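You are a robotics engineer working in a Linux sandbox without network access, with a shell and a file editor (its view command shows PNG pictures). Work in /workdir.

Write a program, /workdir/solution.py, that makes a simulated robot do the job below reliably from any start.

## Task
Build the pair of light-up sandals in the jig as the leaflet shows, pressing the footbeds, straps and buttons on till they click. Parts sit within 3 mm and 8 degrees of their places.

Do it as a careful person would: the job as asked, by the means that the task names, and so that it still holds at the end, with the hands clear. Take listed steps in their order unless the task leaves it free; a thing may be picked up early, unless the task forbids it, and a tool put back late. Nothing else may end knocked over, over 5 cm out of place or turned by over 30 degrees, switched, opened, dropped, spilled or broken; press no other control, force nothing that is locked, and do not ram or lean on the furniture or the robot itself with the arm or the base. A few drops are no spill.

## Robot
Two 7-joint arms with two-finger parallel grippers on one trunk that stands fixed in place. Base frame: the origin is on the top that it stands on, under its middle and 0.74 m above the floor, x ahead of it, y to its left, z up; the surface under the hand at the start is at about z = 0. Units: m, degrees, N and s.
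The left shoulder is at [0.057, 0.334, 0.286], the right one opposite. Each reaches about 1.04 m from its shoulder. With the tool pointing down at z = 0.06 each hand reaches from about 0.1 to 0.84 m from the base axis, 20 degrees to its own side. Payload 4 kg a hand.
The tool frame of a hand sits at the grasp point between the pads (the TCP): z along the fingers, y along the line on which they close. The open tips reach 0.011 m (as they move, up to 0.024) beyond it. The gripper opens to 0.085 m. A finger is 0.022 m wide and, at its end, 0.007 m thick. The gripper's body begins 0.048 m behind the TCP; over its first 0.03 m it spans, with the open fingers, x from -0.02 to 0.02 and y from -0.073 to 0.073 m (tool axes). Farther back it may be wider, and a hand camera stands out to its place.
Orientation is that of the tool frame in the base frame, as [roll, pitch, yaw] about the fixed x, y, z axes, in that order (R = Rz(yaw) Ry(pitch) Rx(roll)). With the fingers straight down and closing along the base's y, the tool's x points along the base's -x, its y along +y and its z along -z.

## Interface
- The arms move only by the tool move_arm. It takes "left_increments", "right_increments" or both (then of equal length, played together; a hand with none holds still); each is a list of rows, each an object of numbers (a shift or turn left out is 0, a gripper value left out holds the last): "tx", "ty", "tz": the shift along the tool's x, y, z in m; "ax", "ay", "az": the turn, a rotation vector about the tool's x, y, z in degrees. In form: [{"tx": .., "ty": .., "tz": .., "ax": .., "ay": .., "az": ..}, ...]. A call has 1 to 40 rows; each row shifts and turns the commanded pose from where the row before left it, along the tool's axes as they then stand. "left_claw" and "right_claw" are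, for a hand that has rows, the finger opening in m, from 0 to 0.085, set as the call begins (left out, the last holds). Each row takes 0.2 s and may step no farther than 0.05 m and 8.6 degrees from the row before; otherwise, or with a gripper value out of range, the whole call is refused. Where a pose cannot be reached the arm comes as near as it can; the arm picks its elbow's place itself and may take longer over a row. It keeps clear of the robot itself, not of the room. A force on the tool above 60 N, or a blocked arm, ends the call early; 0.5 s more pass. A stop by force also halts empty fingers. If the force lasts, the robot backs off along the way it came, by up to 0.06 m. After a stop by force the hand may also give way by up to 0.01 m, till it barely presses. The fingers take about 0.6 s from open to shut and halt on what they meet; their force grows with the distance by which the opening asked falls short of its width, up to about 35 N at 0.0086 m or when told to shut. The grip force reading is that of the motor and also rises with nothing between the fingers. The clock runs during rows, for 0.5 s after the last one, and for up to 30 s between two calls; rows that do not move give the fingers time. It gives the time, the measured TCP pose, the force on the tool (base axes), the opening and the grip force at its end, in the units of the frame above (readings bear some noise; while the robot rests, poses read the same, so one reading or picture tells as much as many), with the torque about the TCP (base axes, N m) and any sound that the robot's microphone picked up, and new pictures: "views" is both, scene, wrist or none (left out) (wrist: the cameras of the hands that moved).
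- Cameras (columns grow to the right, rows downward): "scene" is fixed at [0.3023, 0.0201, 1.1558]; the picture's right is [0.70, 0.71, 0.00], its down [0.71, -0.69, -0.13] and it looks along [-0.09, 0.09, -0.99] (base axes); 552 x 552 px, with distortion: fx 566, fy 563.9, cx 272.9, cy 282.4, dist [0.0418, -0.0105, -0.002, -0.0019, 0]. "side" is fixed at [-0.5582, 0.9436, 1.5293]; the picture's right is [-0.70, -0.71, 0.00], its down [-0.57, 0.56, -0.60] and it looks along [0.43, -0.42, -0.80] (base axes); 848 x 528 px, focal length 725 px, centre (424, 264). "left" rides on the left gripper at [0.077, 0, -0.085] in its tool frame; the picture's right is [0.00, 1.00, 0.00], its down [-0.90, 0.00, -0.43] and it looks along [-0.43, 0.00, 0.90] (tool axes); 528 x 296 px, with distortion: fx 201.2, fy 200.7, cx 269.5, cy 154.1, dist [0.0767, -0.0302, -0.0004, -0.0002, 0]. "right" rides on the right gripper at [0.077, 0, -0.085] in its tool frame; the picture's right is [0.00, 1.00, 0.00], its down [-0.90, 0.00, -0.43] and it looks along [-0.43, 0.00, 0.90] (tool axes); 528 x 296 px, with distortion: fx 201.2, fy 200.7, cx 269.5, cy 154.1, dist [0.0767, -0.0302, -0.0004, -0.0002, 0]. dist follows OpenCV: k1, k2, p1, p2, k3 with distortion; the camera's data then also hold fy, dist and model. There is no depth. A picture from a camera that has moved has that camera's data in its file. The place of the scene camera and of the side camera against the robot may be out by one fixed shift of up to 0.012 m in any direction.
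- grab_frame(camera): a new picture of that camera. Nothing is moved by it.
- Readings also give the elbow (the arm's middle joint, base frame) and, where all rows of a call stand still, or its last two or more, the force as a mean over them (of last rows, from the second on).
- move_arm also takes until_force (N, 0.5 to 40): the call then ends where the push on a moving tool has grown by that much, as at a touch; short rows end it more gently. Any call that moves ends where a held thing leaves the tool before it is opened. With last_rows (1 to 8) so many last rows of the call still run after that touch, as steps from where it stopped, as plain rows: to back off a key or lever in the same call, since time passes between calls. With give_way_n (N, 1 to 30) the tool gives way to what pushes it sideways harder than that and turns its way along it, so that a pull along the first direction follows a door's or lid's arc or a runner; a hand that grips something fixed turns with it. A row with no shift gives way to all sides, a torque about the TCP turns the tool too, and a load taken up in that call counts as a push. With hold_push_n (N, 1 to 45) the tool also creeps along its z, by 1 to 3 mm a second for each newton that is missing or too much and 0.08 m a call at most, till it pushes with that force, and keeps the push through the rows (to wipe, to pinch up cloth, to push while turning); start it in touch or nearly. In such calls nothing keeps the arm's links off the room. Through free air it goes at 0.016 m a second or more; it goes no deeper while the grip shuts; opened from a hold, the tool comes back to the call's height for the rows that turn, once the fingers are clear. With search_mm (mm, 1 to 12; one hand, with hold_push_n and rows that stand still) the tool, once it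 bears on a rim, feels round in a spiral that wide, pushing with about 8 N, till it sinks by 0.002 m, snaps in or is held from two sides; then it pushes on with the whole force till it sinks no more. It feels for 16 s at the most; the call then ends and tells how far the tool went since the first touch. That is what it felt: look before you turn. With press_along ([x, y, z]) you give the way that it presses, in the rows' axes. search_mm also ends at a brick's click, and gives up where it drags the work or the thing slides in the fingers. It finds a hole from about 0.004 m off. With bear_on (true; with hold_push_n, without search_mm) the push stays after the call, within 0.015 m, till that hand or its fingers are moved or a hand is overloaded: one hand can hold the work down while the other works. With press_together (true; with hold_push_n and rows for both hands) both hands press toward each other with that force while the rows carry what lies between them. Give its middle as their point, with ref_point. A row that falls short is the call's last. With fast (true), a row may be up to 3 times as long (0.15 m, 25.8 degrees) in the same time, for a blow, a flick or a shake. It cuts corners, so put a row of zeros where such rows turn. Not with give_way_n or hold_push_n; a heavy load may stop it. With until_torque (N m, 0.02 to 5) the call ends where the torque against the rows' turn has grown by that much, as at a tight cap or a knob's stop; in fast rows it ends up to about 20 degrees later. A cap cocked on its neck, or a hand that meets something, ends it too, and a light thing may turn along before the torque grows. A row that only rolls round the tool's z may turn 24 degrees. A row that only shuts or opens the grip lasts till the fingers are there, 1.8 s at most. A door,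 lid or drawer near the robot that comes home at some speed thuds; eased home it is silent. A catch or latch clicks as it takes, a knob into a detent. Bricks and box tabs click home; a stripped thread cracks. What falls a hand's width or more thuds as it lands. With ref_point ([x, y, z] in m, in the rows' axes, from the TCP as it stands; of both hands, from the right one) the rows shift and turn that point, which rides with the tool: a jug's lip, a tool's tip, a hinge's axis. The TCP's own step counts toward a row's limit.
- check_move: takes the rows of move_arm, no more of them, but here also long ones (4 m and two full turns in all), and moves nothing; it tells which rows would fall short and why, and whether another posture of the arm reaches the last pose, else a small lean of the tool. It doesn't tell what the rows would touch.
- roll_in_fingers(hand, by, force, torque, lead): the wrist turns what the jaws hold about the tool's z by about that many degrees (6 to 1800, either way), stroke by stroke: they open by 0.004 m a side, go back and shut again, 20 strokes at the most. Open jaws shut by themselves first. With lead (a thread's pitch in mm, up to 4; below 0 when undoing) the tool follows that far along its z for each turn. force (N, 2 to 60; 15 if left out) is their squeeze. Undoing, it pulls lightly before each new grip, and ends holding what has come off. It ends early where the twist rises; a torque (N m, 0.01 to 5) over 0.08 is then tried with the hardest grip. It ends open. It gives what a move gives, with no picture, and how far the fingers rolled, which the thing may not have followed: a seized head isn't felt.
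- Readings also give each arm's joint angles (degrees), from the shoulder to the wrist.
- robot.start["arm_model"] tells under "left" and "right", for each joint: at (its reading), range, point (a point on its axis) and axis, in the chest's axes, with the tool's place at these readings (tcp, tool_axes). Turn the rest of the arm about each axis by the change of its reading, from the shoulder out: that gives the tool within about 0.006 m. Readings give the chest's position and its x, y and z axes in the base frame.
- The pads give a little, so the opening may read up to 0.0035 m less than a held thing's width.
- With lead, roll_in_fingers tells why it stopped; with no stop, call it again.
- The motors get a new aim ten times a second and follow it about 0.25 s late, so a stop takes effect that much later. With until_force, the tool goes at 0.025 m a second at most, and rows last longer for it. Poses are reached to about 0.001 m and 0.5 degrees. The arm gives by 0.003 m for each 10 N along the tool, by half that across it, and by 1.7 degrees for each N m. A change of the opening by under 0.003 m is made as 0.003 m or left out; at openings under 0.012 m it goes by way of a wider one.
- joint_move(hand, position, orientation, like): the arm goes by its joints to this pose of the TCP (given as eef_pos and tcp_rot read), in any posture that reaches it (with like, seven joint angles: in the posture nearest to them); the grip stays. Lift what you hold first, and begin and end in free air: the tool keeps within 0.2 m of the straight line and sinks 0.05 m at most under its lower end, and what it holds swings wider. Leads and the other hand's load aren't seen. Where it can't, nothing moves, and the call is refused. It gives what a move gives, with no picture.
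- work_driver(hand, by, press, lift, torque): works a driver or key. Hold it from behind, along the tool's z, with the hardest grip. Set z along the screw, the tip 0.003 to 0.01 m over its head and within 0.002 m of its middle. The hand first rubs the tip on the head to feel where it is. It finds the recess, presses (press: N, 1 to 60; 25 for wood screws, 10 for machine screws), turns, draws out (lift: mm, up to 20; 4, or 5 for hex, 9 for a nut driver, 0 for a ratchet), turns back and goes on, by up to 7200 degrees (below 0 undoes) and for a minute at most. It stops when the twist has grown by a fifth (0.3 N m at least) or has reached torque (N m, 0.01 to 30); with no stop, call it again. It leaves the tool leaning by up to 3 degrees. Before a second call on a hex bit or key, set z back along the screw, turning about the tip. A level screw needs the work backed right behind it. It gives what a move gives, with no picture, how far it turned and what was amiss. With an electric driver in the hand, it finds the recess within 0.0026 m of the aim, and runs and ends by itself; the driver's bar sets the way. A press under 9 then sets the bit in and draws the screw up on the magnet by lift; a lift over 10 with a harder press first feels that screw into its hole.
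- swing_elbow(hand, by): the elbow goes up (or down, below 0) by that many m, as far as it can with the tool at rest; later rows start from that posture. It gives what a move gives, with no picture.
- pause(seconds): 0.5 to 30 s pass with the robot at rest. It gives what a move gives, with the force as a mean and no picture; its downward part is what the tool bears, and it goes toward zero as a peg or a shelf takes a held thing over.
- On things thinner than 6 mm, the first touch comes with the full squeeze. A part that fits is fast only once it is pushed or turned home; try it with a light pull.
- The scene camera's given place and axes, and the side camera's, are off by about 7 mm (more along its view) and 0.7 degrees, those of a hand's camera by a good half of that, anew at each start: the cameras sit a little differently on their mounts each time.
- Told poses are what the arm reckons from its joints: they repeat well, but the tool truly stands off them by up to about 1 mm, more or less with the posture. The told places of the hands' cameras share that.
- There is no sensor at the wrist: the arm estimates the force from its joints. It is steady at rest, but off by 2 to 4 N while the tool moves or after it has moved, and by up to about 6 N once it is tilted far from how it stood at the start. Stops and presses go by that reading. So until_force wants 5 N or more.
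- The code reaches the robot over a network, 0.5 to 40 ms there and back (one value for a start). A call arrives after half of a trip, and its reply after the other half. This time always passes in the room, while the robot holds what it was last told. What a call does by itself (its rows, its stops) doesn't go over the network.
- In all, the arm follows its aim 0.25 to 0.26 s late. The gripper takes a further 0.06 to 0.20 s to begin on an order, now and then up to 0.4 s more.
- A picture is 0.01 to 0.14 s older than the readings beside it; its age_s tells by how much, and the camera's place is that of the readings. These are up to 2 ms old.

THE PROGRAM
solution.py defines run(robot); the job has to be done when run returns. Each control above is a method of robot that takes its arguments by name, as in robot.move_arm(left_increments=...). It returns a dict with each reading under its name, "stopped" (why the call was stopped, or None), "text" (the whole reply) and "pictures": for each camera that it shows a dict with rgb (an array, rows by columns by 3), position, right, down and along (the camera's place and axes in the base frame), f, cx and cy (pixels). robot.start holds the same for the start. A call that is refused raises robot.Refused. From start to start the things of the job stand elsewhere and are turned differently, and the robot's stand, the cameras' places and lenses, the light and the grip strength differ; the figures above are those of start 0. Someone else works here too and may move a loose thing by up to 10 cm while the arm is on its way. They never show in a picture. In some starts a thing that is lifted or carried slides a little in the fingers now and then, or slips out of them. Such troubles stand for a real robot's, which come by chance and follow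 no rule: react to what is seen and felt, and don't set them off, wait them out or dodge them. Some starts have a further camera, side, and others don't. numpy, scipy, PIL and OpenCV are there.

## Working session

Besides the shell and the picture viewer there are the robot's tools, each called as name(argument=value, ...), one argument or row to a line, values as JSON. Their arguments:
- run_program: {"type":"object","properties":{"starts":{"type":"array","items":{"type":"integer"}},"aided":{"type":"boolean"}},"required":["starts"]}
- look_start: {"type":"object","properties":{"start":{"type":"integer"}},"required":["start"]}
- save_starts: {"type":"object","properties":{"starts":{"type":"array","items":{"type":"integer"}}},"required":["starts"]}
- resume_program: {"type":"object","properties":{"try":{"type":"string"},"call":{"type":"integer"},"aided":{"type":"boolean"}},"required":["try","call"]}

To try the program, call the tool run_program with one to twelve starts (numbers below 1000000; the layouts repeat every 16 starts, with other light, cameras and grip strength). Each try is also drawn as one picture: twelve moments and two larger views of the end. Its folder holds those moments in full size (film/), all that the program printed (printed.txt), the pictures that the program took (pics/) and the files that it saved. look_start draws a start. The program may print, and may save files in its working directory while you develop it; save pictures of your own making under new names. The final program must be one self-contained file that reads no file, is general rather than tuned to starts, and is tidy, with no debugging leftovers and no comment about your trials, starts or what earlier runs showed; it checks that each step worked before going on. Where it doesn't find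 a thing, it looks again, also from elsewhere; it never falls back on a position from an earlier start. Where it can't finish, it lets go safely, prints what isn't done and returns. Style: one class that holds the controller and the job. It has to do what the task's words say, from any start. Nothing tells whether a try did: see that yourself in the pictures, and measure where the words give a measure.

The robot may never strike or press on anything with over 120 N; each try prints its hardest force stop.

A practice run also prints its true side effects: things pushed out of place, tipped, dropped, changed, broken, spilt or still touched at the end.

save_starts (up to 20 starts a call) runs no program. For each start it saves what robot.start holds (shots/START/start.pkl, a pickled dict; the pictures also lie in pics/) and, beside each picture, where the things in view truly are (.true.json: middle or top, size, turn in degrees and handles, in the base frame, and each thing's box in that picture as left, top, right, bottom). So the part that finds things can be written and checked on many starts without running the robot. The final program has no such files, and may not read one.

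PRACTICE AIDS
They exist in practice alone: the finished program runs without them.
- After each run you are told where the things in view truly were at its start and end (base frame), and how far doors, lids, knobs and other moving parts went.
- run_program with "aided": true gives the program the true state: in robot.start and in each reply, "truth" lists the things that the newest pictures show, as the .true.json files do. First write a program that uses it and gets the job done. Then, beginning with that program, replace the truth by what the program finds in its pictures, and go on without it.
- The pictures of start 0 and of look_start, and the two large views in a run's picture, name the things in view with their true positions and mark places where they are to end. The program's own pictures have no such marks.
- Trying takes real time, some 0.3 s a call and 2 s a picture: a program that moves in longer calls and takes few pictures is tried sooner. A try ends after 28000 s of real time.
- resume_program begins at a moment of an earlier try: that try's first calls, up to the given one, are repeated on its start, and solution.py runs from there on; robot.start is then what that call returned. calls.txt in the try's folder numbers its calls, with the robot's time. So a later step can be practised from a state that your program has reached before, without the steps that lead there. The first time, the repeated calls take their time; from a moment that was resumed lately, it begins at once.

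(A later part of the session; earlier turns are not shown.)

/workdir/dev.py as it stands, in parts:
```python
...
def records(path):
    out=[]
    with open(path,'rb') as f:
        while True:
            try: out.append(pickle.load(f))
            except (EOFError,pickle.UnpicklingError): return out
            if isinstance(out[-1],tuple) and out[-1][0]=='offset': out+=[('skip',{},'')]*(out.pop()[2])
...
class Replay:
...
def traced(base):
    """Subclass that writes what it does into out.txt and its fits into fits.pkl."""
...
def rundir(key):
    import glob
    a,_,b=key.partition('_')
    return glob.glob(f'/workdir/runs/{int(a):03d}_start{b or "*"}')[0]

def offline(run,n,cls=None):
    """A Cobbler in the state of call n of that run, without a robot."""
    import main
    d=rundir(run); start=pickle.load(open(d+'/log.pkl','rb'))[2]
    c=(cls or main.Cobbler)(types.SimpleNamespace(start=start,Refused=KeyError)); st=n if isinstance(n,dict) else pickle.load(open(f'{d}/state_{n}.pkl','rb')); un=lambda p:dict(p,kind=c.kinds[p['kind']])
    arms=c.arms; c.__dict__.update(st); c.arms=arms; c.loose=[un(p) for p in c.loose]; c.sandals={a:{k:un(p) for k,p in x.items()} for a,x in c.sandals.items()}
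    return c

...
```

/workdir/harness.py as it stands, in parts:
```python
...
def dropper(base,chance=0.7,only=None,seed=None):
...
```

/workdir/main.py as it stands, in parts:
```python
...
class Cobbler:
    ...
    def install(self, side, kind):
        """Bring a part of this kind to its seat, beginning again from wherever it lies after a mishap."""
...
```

```bash
cd /workdir; cat src/7_place.py src/9_end.py; cat dev.py harness.py
```

```text
    # ------------------------------------------------------------ fitting a part

    def see_seat(self, view, side, kind, seat):
        """The seat as this picture shows it, or None; judged by what the part goes into or onto, or by its neighbour."""
        shift, sandal = seat @ inv(self.seat(side, kind)), self.sandals[side]
        side = side if sandal else self.other(side)
        support = self.sandals[side].get(kind.get("stud", side + " outsole"))
        model, before = (support["kind"]["model"], support["pose"]) if support else (self.jig_model, self.jig)
        if sandal and "stud" not in kind:
            model = outsole_shape(side, min(len(sandal) - 1, 3))
        others = [(part["kind"]["model"], shift @ part["pose"]) for part in self.built() if part is not support]
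        pose, quality = self.fit(view, model, shift @ before, (1.5, 1.5, 0.1, 0.03, 0.03, 1), others=others)
        return pose @ inv(before) @ inv(shift) @ seat if quality > 0.3 else None

    def home(self, hand, kind, seat):
        """The pose of the tool at which the held part would sit in this seat."""
        return min((twin @ inv(self.held["grip"]) for twin in twins(kind, seat)),
                   key=lambda tool: length(twist(inv(self.aim[hand]) @ tool)[3:]))

    def align(self, side, hand, kind):
        """Hold the part just above its seat, looking at both from afar and from near; gives the seat as it was seen.

        From afar the part may hide its seat, and near its pocket an inlay's edges can't be told from the pocket's."""
        view, seat = self.look(hand), self.seat(side, kind)
        self.see_load(view, 0.0018)
        seen = self.see_seat(view, side, kind, seat)
        seat = seat if seen is None else seen
        home = self.home(hand, kind, seat)
        self.move(hand, raised(home, kind["entry"] + 0.03))
        if self.move(hand, raised(home, kind["entry"] + 0.008), step=0.005, rest=3, until_force=7):
            raise RuntimeError("something is in the way")
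        view = self.look(hand)
        if kind["force"]:
            self.see_load(view, 0.0018)
        seat = self.see_seat(view, side, kind, seat)
        if seat is None:
            raise RuntimeError("its seat isn't where it should be")
        return seat

    def enter(self, hand, kind, home):
        """Lower the part over its seat, at one spot after the other, till it goes past the rim."""
        for x, y in [(0, 0), *circle(0.0009, 6)[[0, 3, 1, 4, 2, 5]], *circle(0.0018, 12)]:
            spot = home @ frame([x, y, 0])
            self.move(hand, raised(spot, kind["entry"] + 0.0034))
            if self.sink(hand, raised(spot, kind["inside"])):
                return
            self.move(hand, raised(self.aim[hand], 0.004))
        self.held["trusted"], self.doubted = False, Z
        raise RuntimeError("it doesn't go into its seat")

    def push(self, hand, force):
        """Push straight down till a click is heard or the force is reached, then ease off."""
        for _ in range(round(force / STIFFNESS / 0.002) + 3):
            if self.clicked or self.lag(hand) * STIFFNESS > force:
                break
            self.move(hand, raised(self.aim[hand], -0.002))
        self.move(hand, raised(self.aim[hand], max(self.lag(hand) - 0.0005, 0)), step=0.004)

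    def press_from_above(self, hand, kind, seat, force):
        """Press on the part with the finger tips; gives how far it then stands above its seat."""
        y, top, opening = kind["top"]
        tool = frame(carry(seat, np.array([0, y, top + tip_reach(opening)])), self.aim[hand][:3, :3])
        self.move(hand, raised(tool, 0.035), claw=opening, rest=3)
        self.move(hand, raised(tool, -0.001), step=0.004, until_force=7)
        self.push(hand, force)
        height = (self.tool(hand) - tool)[2, 3]
        self.rise(hand)
        return height

    def confirm(self, side, hand, kind, seat):
        """Count the part as fitted if it clicks or lies flush and, if it is an outsole, is seen in its nest."""
        if not kind["clicks"]:
            fitted = self.press_from_above(hand, kind, seat, 7) < 0.0012
        else:
            if not self.clicked:
                self.press_from_above(hand, kind, seat, 38)
            fitted = self.clicked
        if fitted and not self.sandals[side]:
            pose, quality = self.fit(self.look(hand), kind["model"], seat, (1.5, 1.5, 0.1, 0.03, 0.03, 3),
                                     others=self.bodies(self.built()))
            fitted = quality > 0.5 and length((pose - seat)[:3, 3]) < 0.003
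        if fitted:
            self.sandals[side][kind["name"]] = dict(kind=kind, pose=self.seat(side, kind))
        return fitted

    def place(self, side):
        """Bring the held part into its seat and push it home."""
        hand, kind = self.held["hand"], self.held["kind"]
        if not self.reach([hand], *self.ways_in(side, kind, self.held["grip"])):
            raise RuntimeError("the hand can't get to its seat")
        seat, self.clicked = self.align(side, hand, kind), False
        self.enter(hand, kind, self.home(hand, kind, seat))
        if kind["force"]:
            self.push(hand, kind["force"])
        else:
            self.straddle = self.held["width"] + LEAST_STROKE
        self.let_go(hand)
        if not self.confirm(side, hand, kind, seat):
            self.lose(seat[:3, 3], fallen=True)
            raise RuntimeError("it doesn't sit in its seat")

    def settle(self, part):
        """If the part is an inlay that has fallen into an empty pocket, press it in; tells whether it sits there now."""
        kind = part["kind"]
        for side, name in self.todo():
            if name == kind["name"] and not kind["force"] and length(
                    middle(kind, part["pose"]) - middle(kind, self.seat(side, kind))) < 0.008:
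                grip = inv(frame((kind["top"][1] + tip_reach(0)) * Z, down(90)))
                reached, self.clicked = self.reach(SIDES, *self.ways_in(side, kind, grip)), False
                if reached and self.confirm(side, reached[0], kind, self.seat(side, kind)):
                    self.forget(part)
                    return True
        return False

    # ------------------------------------------------------------ the job

    def install(self, side, kind):
        """Bring a part of this kind to its seat, beginning again from wherever it lies after a mishap."""
        self.last_place, self.shunned = carry(self.jig, X * (-0.4 if side == "left" else 0.4)), []
        for _ in range(20):
            try:
                self.get_clear()
                if self.held:
                    self.set_aside(side if self.held["kind"] is kind else None)
                hindrance, self.hindrance = self.hindrance, None
                if hindrance:
                    self.pick(None, hindrance)
                    continue
                part = self.find(kind)
                if part is None:
                    break
                if not self.settle(part) and self.pick(side, part):
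                    self.place(side)
                if kind["name"] in self.sandals[side]:
                    return
            except self.troubles as trouble:
                self.note(f"{kind['name']} for the {side} sandal: {trouble}")
        raise RuntimeError(f"the {kind['name']} for the {side} sandal couldn't be fitted")

    def todo(self):
        return [(side, step.format(side)) for step in STEPS for side in SIDES
                if step.format(side) not in self.sandals[side]]

    def prepare(self):
        """Find the jig and the leaflet, learn how both hands' cameras sit, and find the parts."""
        views = [self.as_view(name, picture) for name, picture in self.robot.start["pictures"].items()]
        self.find_jig(views)
        views = self.find_leaflet([view for view in views if view["name"] in SIDES])
        self.park("right")
        close_ups = self.calibrate("left") + self.calibrate("right")
        self.find_leaflet([dict(view, camera=view["tool"] @ self.mount[view["name"]]) for view in views])
        for view in close_ups:
            self.take_stock(view)
        self.survey()

    def finish(self):
        """Put down what is still in the hand, if need be right where it is, and take the hands clear."""
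        for attempt in range(4):
            try:
                self.get_clear()
                if self.held and attempt < 2:
                    self.set_aside(None)
                elif self.held:
                    self.move(self.active, raised(self.aim[self.active], -0.3), step=0.008, until_force=6)
                    self.let_go(self.active)
                return self.active and self.park(self.active)
            except self.troubles as trouble:
                self.note(trouble)

    def build(self):
        try:
            self.prepare()
            while self.todo():
                side, name = self.todo()[0]
                self.install(side, self.kinds[name])
        except self.troubles as trouble:
            self.note(trouble)
        self.finish()
        left = [f"{name} of the {side} sandal" for side, name in self.todo()]
        self.note("not done: " + ", ".join(left) if left else "both sandals are built")

def run(robot):
    Cobbler(robot).build()
"""Recording wrapper and replay robot (development only)."""
import pickle, sys, traceback, numpy as np
np.set_printoptions(precision=2,suppress=True,linewidth=220)
class Recorder:
    def __init__(s,robot,start=None):
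        s._r=robot; s.start=start or robot.start; s.Refused=robot.Refused; s._f=open('log.pkl','wb'); pickle.dump(('start',{},start or robot.start),s._f); s.n=0
    def __getattr__(s,name):
        def call(**kw):
            s.n+=1
            try: out=getattr(s._r,name)(**kw)
            except s.Refused as e:
                pickle.dump((name,kw,str(e)),s._f); s._f.flush(); s.refusals=s.__dict__.get('refusals',0)+1; raise
            pickle.dump((name,kw,out),s._f); s._f.flush(); return out
        return call
def records(path):
    out=[]
    with open(path,'rb') as f:
        while True:
            try: out.append(pickle.load(f))
            except (EOFError,pickle.UnpicklingError): return out
            if isinstance(out[-1],tuple) and out[-1][0]=='offset': out+=[('skip',{},'')]*(out.pop()[2])
class End(BaseException): pass
class Replay:
    class Refused(Exception): pass
        s.log=records(path); s.start=s.log[0][2]; s.n=0
    def __getattr__(s,name):
        def call(**kw):
            s.n+=1
            if s.n>=len(s.log) or s.log[s.n][0]!=name: raise End(f'call {s.n}: {name}')
            out=s.log[s.n][2]
            if isinstance(out,str): raise s.Refused(out)
            return out
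        return call
import types, cv2
def views(path,mounts=None):
    """Cobbler and {call number: view} of a recorded run."""
    import main
    L=records(path); c=main.Cobbler(types.SimpleNamespace(start=L[0][2],Refused=KeyError)); V={}
    if mounts: c.mount.update(mounts)
    for i,(n,kw,out) in enumerate(L):
        if isinstance(out,str): continue
        if 'left_eef_pos' in out: c.reading=out
        if n=='grab_frame': V[i]=c.as_view(kw['camera'],out['pictures'][kw['camera']])
    return c,V,L
def overlay(c,v,things,centre=None,half=(264,148),scale=2,others=(),cam=None,colors=[(0,255,0),(255,0,255),(255,255,0),(0,255,255)]):
    from main import inv,carry
    cam=v['camera'] if cam is None else cam
    ctr=np.array([264,148.]) if centre is None else c.pixels(v,carry(inv(cam),np.array(centre,float))); half=np.broadcast_to(half,2)
    M=np.array([[scale,0,(half[0]-ctr[0])*scale],[0,scale,(half[1]-ctr[1])*scale]])
    im=cv2.warpAffine(v['rgb'],M,(int(2*half[0]*scale),int(2*half[1]*scale)),flags=cv2.INTER_CUBIC).clip(0,255).astype(np.uint8)
    for k,(m,P) in enumerate(things):
        p=c.outline(v,m,inv(cam)@P,[(a,inv(cam)@b) for a,b in others if a is not m])[0]; at=c.pixels(v,carry(inv(cam)@P,p))
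        for a in at@M[:,:2].T+M[:,2]: cv2.circle(im,tuple(np.round(a*16).astype(int).tolist()),12,colors[k%len(colors)],-1,cv2.LINE_AA,4)
    return im

def traced(base):
    """Subclass that writes what it does into out.txt and its fits into fits.pkl."""
    import main, time
    from main import twist, inv, heading, length
    class T(base):
        patience=10
        def __init__(s,robot):
            s.out=open('out.txt','w'); s.fits=open('fits.pkl','wb'); s.t0=time.time(); s.depth=0; s.ctx=[]
            base.__init__(s,robot)
        def w(s,*a):
            print(f"{s.robot.n:4d} {s.reading['time']:6.1f} r{time.time()-s.t0:4.0f}",'  '*len(s.ctx),*a,file=s.out,flush=True)
        def note(s,*a):
            s.w('NOTE',*a)
            base.note(s,f'#{s.robot.n}',*[str(x)[:130] for x in a]); s.notes=getattr(s,'notes',0)+1
            if s.notes>s.patience: raise End()
        def fit(s,view,model,pose,spread,*a,**k):
            P,q=base.fit(s,view,model,pose,spread,*a,**k)
            who=sys._getframe(1).f_code.co_name
            if not who.startswith('recognise'):
                d=twist(inv(pose)@P); s.w('fit',who,'q%.2f'%q,'d',d[:3]*1e3,np.degrees(d[3:]),'at',P[:3,3]*1e3,'%.1f'%heading(P))
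                pickle.dump(dict(n=s.robot.n,who=who,view={k_:v for k_,v in view.items() if k_!='rgb'},model=model,before=pose,pose=P,q=q,others=k.get('others',())),s.fits); s.fits.flush()
            return P,q
        def play(s,hand,poses,claw=None,**how):
            try: return base.play(s,hand,poses,claw,**how)
            finally:
                r=s.reading; who=[f.name for f in traceback.extract_stack()[-4:-1] if f.name not in('move','play')][-1]
                extra={k:v for k,v in r.items() if not k.startswith(('left','right','chest')) and k not in('text','time','pictures','truth') and v}
                s.w(who,hand[0],'z%.1f'%(s.tool(hand)[2,3]*1e3),'err',(s.tool(hand)-s.aim[hand])[:3,3]*1e3,'F',r[hand+'_contact_force'],'w%.1f'%(r[hand+'_gripper_width']*1e3),'g',r[hand+'_finger_force'],extra or '')
        def look(s,camera):
            v=base.look(s,camera); v['n']=s.robot.n; return v
        def locate(s,kind,views,place,guesses):
            st=state_of(s); score,P=base.locate(s,kind,views,place,guesses)
            pickle.dump(dict(st=st,kind=kind['name'],views=[v['n'] for v in views],place=place,guesses=guesses,score=score,pose=P),open(f'study_{s.robot.n}.pkl','wb'))
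            s.w('STUDY',[v['n'] for v in views],(place*1e3).round(),'%.2f'%score,*([] if P is None else [(main.middle(kind,P)*1e3).round(),'up',P[2,:3].round(2),'yaw %.0f'%heading(P)]))
            return score,P
        def approach(s,side,part):
            st=state_of(s,part)
            try: return base.approach(s,side,part)
            except RuntimeError:
                pickle.dump(dict(st=st,side=side),open(f'approach_{s.robot.n}.pkl','wb')); raise
    def wrapm(name,show):
        def f(s,*a,**k):
            s.w('>',name,show(s,*a)); s.ctx.append(name)
            try: return getattr(super(T,s),name)(*a,**k)
            finally: s.ctx.pop()
        setattr(T,name,f)
    def snap(s,side,kind):
        pickle.dump(state_of(s),open(f'state_{s.robot.n}.pkl','wb'))
        return f"==== {side} {kind['name']}"
    wrapm('install',snap)
    wrapm('pick',lambda s,side,p:f"{p['pose'][:2,3]*1e3} {heading(p['pose']):.0f} worth {p['worth']:.2f}")
    wrapm('place',lambda s,*a:'')
    wrapm('set_aside',lambda s,*a:'')
    wrapm('press_from_above',lambda s,*a:'')
    wrapm('search',lambda s,*a:'')
    wrapm('enter',lambda s,h,k,home:f"home z {home[2,3]*1e3:.1f}")
    wrapm('travel',lambda s,h,t,q:f"{h} {t[:3,3]*1e3} yaw {heading(t):.0f} lean {np.degrees(np.arccos(-t[2,2].clip(-1,1))):.0f}")
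    return T

STATE='reading aim resting mount jig leaflet unseen active straddle arms random last_place interest'.split()
def state_of(s,part=None):
    import copy
    pack=lambda p:dict(p,kind=p['kind']['name'],**({'this':True} if p is part else {}))
    st={k:getattr(s,k) for k in STATE+['fallen','doubted','shunned']}; st.update(loose=[pack(p) for p in s.loose],sandals={a:{n:pack(p) for n,p in d.items()} for a,d in s.sandals.items()})
    st['reading']={k:v for k,v in st['reading'].items() if k!='pictures'}
    return copy.deepcopy(st)
def resumed(cls,robot,run,n):
    """cls in the state that it had at call n of that run."""
    import glob
    d=rundir(run); r=Recorder(robot,pickle.load(open(d+'/log.pkl','rb'))[2]); r.n=n
    pickle.dump(('offset',{},n),r._f)
    c=cls(r); st=pickle.load(open(f'{d}/state_{n}.pkl','rb')); un=lambda p:dict(p,kind=c.kinds[p['kind']])
    c.__dict__.update(st); c.loose=[un(p) for p in c.loose]; c.sandals={a:{k:un(p) for k,p in x.items()} for a,x in c.sandals.items()}
    c.prepare=lambda:True
    return c

def go(c):
    import time
    t=time.time()
    try: c.build()
    except End: print('gave up')
    print('refusals',c.robot.__dict__.get('refusals',0),'real %.0f'%(time.time()-t))

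def rundir(key):
    import glob
    a,_,b=key.partition('_')
    return glob.glob(f'/workdir/runs/{int(a):03d}_start{b or "*"}')[0]

def offline(run,n,cls=None):
    """A Cobbler in the state of call n of that run, without a robot."""
    import main
    d=rundir(run); start=pickle.load(open(d+'/log.pkl','rb'))[2]
    c=(cls or main.Cobbler)(types.SimpleNamespace(start=start,Refused=KeyError)); st=n if isinstance(n,dict) else pickle.load(open(f'{d}/state_{n}.pkl','rb')); un=lambda p:dict(p,kind=c.kinds[p['kind']])
    arms=c.arms; c.__dict__.update(st); c.arms=arms; c.loose=[un(p) for p in c.loose]; c.sandals={a:{k:un(p) for k,p in x.items()} for a,x in c.sandals.items()}
    return c

def replay(run,n,cls=None):
    """A Cobbler in the state of call n of that run, with a robot that repeats the run's replies from there."""
    c=offline(run,n,cls); r=Replay(rundir(run)+'/log.pkl'); r.n=n; c.robot=r; c.troubles=(RuntimeError,r.Refused)
    return c
"""Development only: lets go of parts in mid-carry, to try the recoveries."""
import os,re,numpy as np,dev
from main import *
class Fail(BaseException): pass
def dropper(base,chance=0.7,only=None,seed=None):
    class D(base):
        patience=10**6
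        def __init__(s,robot):
            base.__init__(s,robot); s.plan=None; s.rng=np.random.default_rng(seed or int(re.search(r'(\d+)_start(\d+)',os.getcwd()).expand(r'\1\2'))); s.log=[]; s.stats=[]
        def note(s,*a):
            s.w('NOTE',*a); s.log.append(f"#{s.robot.n} "+str(a[0]).split(': ')[-1][:28])
            if s.ctx and len(s.log)>7: raise Fail()
        def drop(s,phase):
            if not s.held or s.plan!=phase: return
            s.plan=None; held,s.held=s.held,None; hand=held['hand']; s.w('DROP',phase); s.dropped=s.robot.n,phase
            d=turn(Z,s.rng.uniform(0,360))@X*s.rng.uniform(0,0.07)*(phase!='low'); goal=frame(d)@s.aim[hand]
            if phase!='low': goal=goal@frame(rot=turn(Y,s.rng.uniform(-20,20)))@frame(rot=turn(X,s.rng.uniform(-10,10)))
            if not np.isfinite(s.rank(hand,[[s.aim[hand],goal]],OPEN)[0][0]): goal=s.aim[hand]
            start=s.aim[hand]; way=twist(inv(start)@goal); n=max(int(length(way[3:])/0.12)+1,4)
            s.play(hand,[start@nudge(way*(k+1)/n) for k in range(n)]+[goal],claw=max(held['width'],s.opening(hand))+0.004)
            s.move(hand,claw=held['width']-SQUEEZE,rest=3); s.held=held; s.feel_load()
        def travel(s,hand,tool,posture):
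            s.drop('lift')
            if s.held and s.plan=='way':
                way=s.route(hand,posture,True)
                if way:
                    q=s.joints(hand); q=q+(way[0]-q)*s.rng.uniform(0.2,0.9); pose=s.chain(s.arms[hand],q[None])[2][0]
                    base.travel(s,hand,pose,q); s.drop('way')
            return base.travel(s,hand,tool,posture)
        def align(s,side,hand,kind):
            s.drop('over')
            if s.plan=='low':
                s.move(hand,raised(s.aim[hand],-s.rng.uniform(0,LIFT-s.seat(side,kind)[2,3]-0.03))); s.drop('low')
            return base.align(s,side,hand,kind)
        def install(s,side,kind):
            s.log=[]; s.dropped=None; t=s.reading['time']; n=s.robot.n; ok=True
            s.plan=s.rng.choice(['lift','way','over','low'],p=[0.3,0.35,0.2,0.15]) if s.rng.uniform()<chance and (not only or re.search(only,kind['name'])) else None
            try: base.install(s,side,kind)
            except (Fail,RuntimeError):
                ok=False; s.sandals[side][kind['name']]=dict(kind=kind,pose=s.seat(side,kind)); s.fallen=False; s.hindrance=None
            dt=s.reading['time']-t; s.stats.append((bool(s.dropped),ok,dt)); s.w('RESULT',ok,side,kind['name'],s.dropped,'%.0f s'%dt,s.log)
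            if not ok or len(s.log)>1+bool(s.dropped): print('ok' if ok else 'FAIL',n,side[0],kind['name'].split()[-1 if kind['period']==360 and 'heel' not in kind['name'] else 0],s.dropped and s.dropped[1],'%.0fs'%dt,'; '.join(s.log[bool(s.dropped):][:3]),len(s.log))
            if sum(not x[1] for x in s.stats)>2: raise dev.End()
        def build(s):
            try: base.build(s)
            finally: print('drops',sum(x[0] for x in s.stats),'failed',sum(not x[1] for x in s.stats),'of',len(s.stats))
    return D
```

```bash
cd /workdir; cat st.py; cat tmp/stud.py; cat ed.py; cat py; ls runs | tail -12; ls runs/025_start61 | head -40; grep -n "DROP\|RESULT" runs/025_start61/out.txt | cut -c1-200 | head -50
```

```text
"""st.py run n [to] [name=regex] : story of the install that begins at call n"""
import sys,re,dev,main,numpy as np
d=dev.rundir(sys.argv[1]); a=int(sys.argv[2]); o=dict(x.split('=') for x in sys.argv[3:] if '=' in x); b=[int(x) for x in sys.argv[3:] if '=' not in x]; b=b[0] if b else None
ev=[]; name=None; started=False
for l in open(d+'/out.txt'):
    n=int(l[:4]); t=re.sub(r'\s+',' ',l[18:]).replace('[ ','[').replace(' ]',']').strip()
    if '====' in t and n<=a and not (started and n>a): name=t.split('==== ')[1].split(' ',1)[1]; ev=[]; started=n==a
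    elif '====' in t and (b is None or n>b): b=b or n; break
    if n<a or (b and n>b): continue
    if re.search(o.get('show','NOTE|DROP|> pick|> place|set_aside|STUDY|> search|fit|> enter|press_from_above$'),t) or ' grasp ' in l or 'stopped' in t or 'heard' in t:
        t=re.sub(r'err \[.*?\] F \[.*?\] ','',t); t=re.sub(r'(\d+\.\d)\d+',r'\1',t) if 'fit' not in t else re.sub(r'(q\d\.\d\d).*? at',r'\1 at',t); t=t.replace('stopped in row','row').replace("{'stopped': ",'').replace('the force on the tool changed by as much as was asked','force')
        t=re.sub(r'NOTE .*?sandal: ','NOTE ',t)
        if ev and (t.startswith('> search') and ev[-1][1].startswith('> search')): ev[-1]=(ev[-1][0],ev[-1][1]+'+')
        elif ev and t.startswith('grasp') and ev[-1][1].startswith('grasp'): ev[-1]=(n,t[:100])
        else: ev.append((n,t[:100]))
L=dev.records(d+'/log.pkl'); seen=[]; last=None; pat=o.get('name',name.replace('left ','').replace('right ',''))
for i,(nm,kw,out) in enumerate(L[:(b or len(L))+1]):
    if isinstance(out,str): continue
    if 'left_eef_pos' in out: last=out
    for t in out.get('truth') or []:
        if re.search(pat,str(t.get('name'))):
            c=np.array(t['centre'])*1e3; near=min(np.linalg.norm(np.array(last[h+'_eef_pos'])*1e3-c) if last[h+'_finger_force']>1 else 999 for h in('left','right'))
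            key=np.r_[c,t['yaw']/3,t['tilt']/3]
            if (near<70 and 'all' not in o) or any(abs(key-k).max()<2.5 for k in seen): continue
            seen.append(key)
            if i>=a: ev.append((i+0.5,f"      TRUE {t['name']} {c.round().astype(int)} yaw {t['yaw']:.0f} tilt {t['tilt']}"))
print(name)
for n,t in sorted(ev,key=lambda e:e[0])[:int(o.get('max',70))]: print(int(n),t)
"""stud.py RUN state call call call [place=x,y,z] [kind=] : locate offline"""
import sys,re,dev,main,tools,numpy as np,cv2
from main import *
def setup(run,n,kindname=None):
    c=dev.offline(run,n); d=dev.rundir(run); txt=open(d+'/out.txt').read()
    name=kindname or re.search(r'^ *%d .*==== \w+ (.*)'%n,txt,re.M)[1]; kind=c.kinds[name]
    m=re.search(r'^ *%d .*====.*\n(?:.*\n)*?.*> pick \[ *(\S+) +(\S+) *\]'%n,txt,re.M); p=np.array([float(m[1]),float(m[2])])/1000
    c.loose=[q for q in c.loose if not(q['kind'] is kind and length(q['pose'][:2,3]-p)<0.02)]
    L=dev.records(d+'/log.pkl'); c.fallen=True
    def view(i):
        while L[i][0]!='grab_frame': i+=1
        c.reading=[o for _,_,o in L[:i+1] if isinstance(o,dict) and 'left_eef_pos' in o][-1]
        return c.as_view(L[i][1]['camera'],L[i][2]['pictures'][L[i][1]['camera']])
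    return c,kind,view,L
if __name__=='__main__':
    o=dict(x.split('=') for x in sys.argv[1:] if '=' in x); a=[x for x in sys.argv[1:] if '=' not in x]
    c,kind,view,L=setup(a[0],int(a[1]),o.get('kind')); views=[view(int(i)) for i in a[2:]]
    if 'place' in o: place=np.array(eval(o['place']))/1000
    else:
        A=0;b=0
        for v in views:
            s=v['tool'][:3,:3]@turn(Y,-15)@Z; M=np.eye(3)-np.outer(s,s); A=A+M; b=b+M@v['camera'][:3,3]
        place=np.linalg.solve(A,b); place[2]=0.012
    print('place',place*1e3)
    guesses=[p['pose'] for v in views for p in c.take_stock(v) if p['kind'] is kind]
    old=main.best_of
    def spy(r):
        if sys._getframe(1).f_code.co_name=='locate':
            for s,P in r[1:]: print('%.3f'%s,middle(kind,P)*1e3,'up',P[2,:3].round(2),'yaw %.0f'%heading(P))
        return old(r)
    main.best_of=spy
    score,P=c.locate(kind,views,place,guesses)
    ims=[dev.overlay(c,v,[(kind['model'],P)] if P is not None else [],centre=place,half=float(o.get('half',90)),scale=240/float(o.get('half',90)),others=v['hiders']) for v in views]
    tr=[]
    for v in views:
        t,w=c.traces(v,kind); tr.append(dev.overlay(c,dict(v,rgb=np.dstack([length(t)*255,w*100,w*100]).astype(np.float32)),[],centre=place,half=float(o.get('half',90)),scale=240/float(o.get('half',90))))
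    cv2.imwrite('tmp/a.png',np.vstack([np.hstack(ims),np.hstack(tr)])[...,::-1])
"""rep(file, old, new): exact single replacement"""
def rep(f,a,b):
    p='/workdir/src/'+f; s=open(p).read(); assert s.count(a)==1,(f,s.count(a),a[:60]); open(p,'w').write(s.replace(a,b))
def between(f,a,b,new):
    p='/workdir/src/'+f; s=open(p).read(); i=s.index(a); j=s.index(b,i) if b else len(s); open(p,'w').write(s[:i]+new+s[j:])
#!/bin/sh
PYTHONPATH=/workdir:$PYTHONPATH exec python3 "$@"
023_start49
024_start49
025_start47
025_start50
025_start51
025_start52
025_start53
025_start54
025_start56
025_start58
025_start61
025_start65
calls.txt
film
film.png
fits.pkl
log.pkl
out.txt
pics
printed.txt
solution.py
state_1011.pkl
state_103.pkl
state_1147.pkl
state_1181.pkl
state_1271.pkl
state_1351.pkl
state_1432.pkl
state_1563.pkl
state_181.pkl
state_286.pkl
state_29.pkl
state_372.pkl
state_490.pkl
state_704.pkl
state_764.pkl
state_794.pkl
state_851.pkl
state_903.pkl
39:  42  145.2 r 128      DROP over
105: 103  251.0 r 262  RESULT True left left outsole (42, 'over') 128 s ['#44 it slipped out of the finger']
123: 118  273.7 r 290      DROP low
191: 181  396.0 r 460  RESULT True right right outsole (118, 'low') 145 s ['#120 it slipped out of the finger']
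207: 195  428.7 r 492      DROP way
293: 286  634.5 r 705  RESULT True left light module (195, 'way') 238 s ['#197 it slipped out of the finger']
307: 298  654.5 r 726      DROP lift
376: 372  819.3 r 889  RESULT True right light module (298, 'lift') 185 s ['#300 it slipped out of the finger']
393: 385  844.4 r 909      DROP lift
489: 490 1075.6 r1125  RESULT True left arch shank (385, 'lift') 256 s ['#387 it slipped out of the finger', "#428 the fingers didn't get hold "]
666: 704 1643.8 r1636  RESULT False right arch shank None 568 s ['#524 it slipped out of the finger', "#547 the fingers didn't get hold ", "#589 the fingers didn't get hold ", "#629 it isn't where it 
681: 716 1664.0 r1653      DROP lift
728: 764 1765.0 r1747  RESULT True left ball cushion (716, 'lift') 121 s ['#718 it slipped out of the finger']
764: 794 1806.0 r1800  RESULT True right ball cushion None 41 s []
780: 807 1827.6 r1823      DROP way
826: 851 1908.2 r1934  RESULT True left left footbed (807, 'way') 102 s ['#809 it slipped out of the finger']
885: 903 1989.9 r2036  RESULT True right right footbed None 82 s ['#867 it has slid in the fingers']
978:1011 2355.6 r2394  RESULT False left toe strap None 366 s ["#918 it isn't where it was", "#931 it isn't where it was", "#944 it isn't where it was", "#956 it isn't where it was", "#969 it isn't wh
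993:1023 2382.6 r2414      DROP lift
1112:1147 2653.1 r2687  RESULT True right toe strap (1023, 'lift') 298 s ['#1025 it slipped out of the finger', '#1042 it has slid in the fingers', '#1043 it slipped out of the finger']
1151:1181 2697.7 r2730  RESULT True left instep strap None 45 s []
1167:1194 2724.4 r2747      DROP lift
1245:1271 2879.9 r2900  RESULT True right instep strap (1194, 'lift') 182 s ['#1196 it slipped out of the finger', '#1221 it has slid in the fingers']
1262:1285 2908.9 r2919      DROP lift
1327:1351 3043.3 r3068  RESULT True left heel strap (1285, 'lift') 163 s ['#1287 it slipped out of the finger']
1345:1365 3069.9 r3087      DROP way
1412:1432 3189.3 r3220  RESULT True right heel strap (1365, 'way') 146 s ['#1367 it slipped out of the finger']
1427:1444 3214.8 r3252      DROP way
1531:1563 3494.6 r3541  RESULT True left round button (1444, 'way') 305 s ['#1446 it slipped out of the finger', '#1524 it slipped out of the finger']
1565:1594 3546.8 r3604      DROP over
1647:1708 3921.4 r3953  RESULT False right round button (1594, 'over') 427 s ['#1596 it slipped out of the finger']
```

```bash
cd /workdir; cat > tmp/t.py <<'E'
import dev,json
L=dev.records(dev.rundir('25_61')+'/log.pkl')
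for i in (1570,1571,1572,1573,1574,1575):
    n,kw,o=L[i]
    if isinstance(o,dict) and 'truth' in o:
        print(i,n,json.dumps(o['truth'])[:1500]); break
E
./py tmp/t.py
```

```text
1570 move_arm [{"name": "left outsole", "centre": [0.277, 0.023, 0.019], "size": [0.078, 0.174, 0.018], "yaw": -90.0, "tilt": 0, "foot_top_z": [0.01, 0.028]}, {"name": "light module", "centre": [0.221, 0.023, 0.019], "size": [0.02, 0.027, 0.009], "yaw": 90.0, "tilt": 0, "foot_top_z": [0.015, 0.024]}, {"name": "arch shank", "centre": [0.266, 0.023, 0.019], "size": [0.012, 0.038, 0.009], "yaw": 90.0, "tilt": 0, "foot_top_z": [0.015, 0.024]}, {"name": "ball cushion", "centre": [0.318, 0.022, 0.019], "size": [0.034, 0.034, 0.009], "yaw": -38.0, "tilt": 180, "foot_top_z": [0.015, 0.024]}, {"name": "right outsole", "centre": [0.277, -0.083, 0.019], "size": [0.078, 0.174, 0.018], "yaw": -90.0, "tilt": 0, "foot_top_z": [0.01, 0.028]}, {"name": "light module", "centre": [0.221, -0.084, 0.019], "size": [0.02, 0.027, 0.009], "yaw": 90.0, "tilt": 0, "foot_top_z": [0.015, 0.024]}, {"name": "arch shank", "centre": [0.32, 0.164, 0.004], "size": [0.012, 0.038, 0.009], "yaw": -133.0, "tilt": 0, "foot_top_z": [0.0, 0.009]}, {"name": "ball cushion", "centre": [0.318, -0.084, 0.019], "size": [0.034, 0.034, 0.009], "yaw": -11.0, "tilt": 0, "foot_top_z": [0.015, 0.024]}, {"name": "left footbed", "centre": [0.277, 0.023, 0.029], "size": [0.059, 0.156, 0.01], "yaw": -90.0, "tilt": 0, "foot_top_z": [0.024, 0.034]}, {"name": "toe strap", "centre": [0.075, 0.119, 0.025], "size": [0.071, 0.023, 0.05], "yaw": 30.0, "tilt": 0, "foot_top_z": [0.0, 0.05]}, {"name": "flower button", "centre": [0.451, 0.108, 0.005], "size"
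```

```bash
cd /workdir; mkdir -p old/m25 tmp/redo; cp main.py old/m25/main.py; cp -r src old/src_025b; cat > tmp/redo.py <<'E'
"""replays the installs of run 025 with the frozen code, to dump its studies"""
import sys,os,re,glob
sys.path.insert(0,'/workdir/old/m25')
import main,dev,harness,numpy as np
assert 'm25' in main.__file__
for st in sys.argv[1:]:
    d=dev.rundir('25_'+st); txt=open(d+'/out.txt').read()
    out=f'/workdir/tmp/redo/025_start{st}'; os.makedirs(out,exist_ok=True); os.chdir(out)
    rp=dev.Replay(d+'/log.pkl')
    class C(harness.dropper(dev.traced(main.Cobbler))):
        def __setattr__(s,k,v):
            if k=='plan' and sys._getframe(1).f_code.co_name=='install': v=s.forced
            object.__setattr__(s,k,v)
    c=C(rp)
    for m in re.finditer(r'^ *(\d+) .*==== (\w+) (.*)\n((?:.*\n)*?) *(\d+) .*RESULT (\w+) .*?(None|\(\d+, \'(\w+)\'\))',txt,re.M):
        n=int(m[1])
        if 'NOTE' not in m[4]: continue
        o=dev.offline('25_'+st,n); 
        for k in dev.STATE+['fallen','doubted','shunned']:
            if k in o.__dict__: setattr(c,k,getattr(o,k))
        un=lambda p:dict(p,kind=c.kinds[p['kind']['name']])
        c.loose=[un(p) for p in o.loose]; c.sandals={a:{k:un(p) for k,p in x.items()} for a,x in o.sandals.items()}
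        c.held=None; c.hindrance=None; c.stats=[]; c.ctx=[]; rp.n=n; c.forced=m[8]; c.troubles=(RuntimeError,rp.Refused)
        try: c.install(m[2],c.kinds[m[3]]); r='done %d/%s'%(rp.n,m[5])
        except dev.End as e: r='diverged %s of %s'%(e,m[5])
        print(st,n,m[3],r,flush=True)
E
(nohup ./py tmp/redo.py 61 65 47 51 50 > tmp/redo1.txt 2>&1 &) ; (nohup ./py tmp/redo.py 58 54 52 53 56 > tmp/redo2.txt 2>&1 &) ; sleep 60; cat tmp/redo1.txt tmp/redo2.txt; free -m
```

```text
61 29 left outsole done 103/103
61 103 right outsole done 181/181
58 26 left outsole done 84/84
               total        used        free      shared  buff/cache   available
Mem:            3984         983        2531          13         724        3001
Swap:              0           0           0
```

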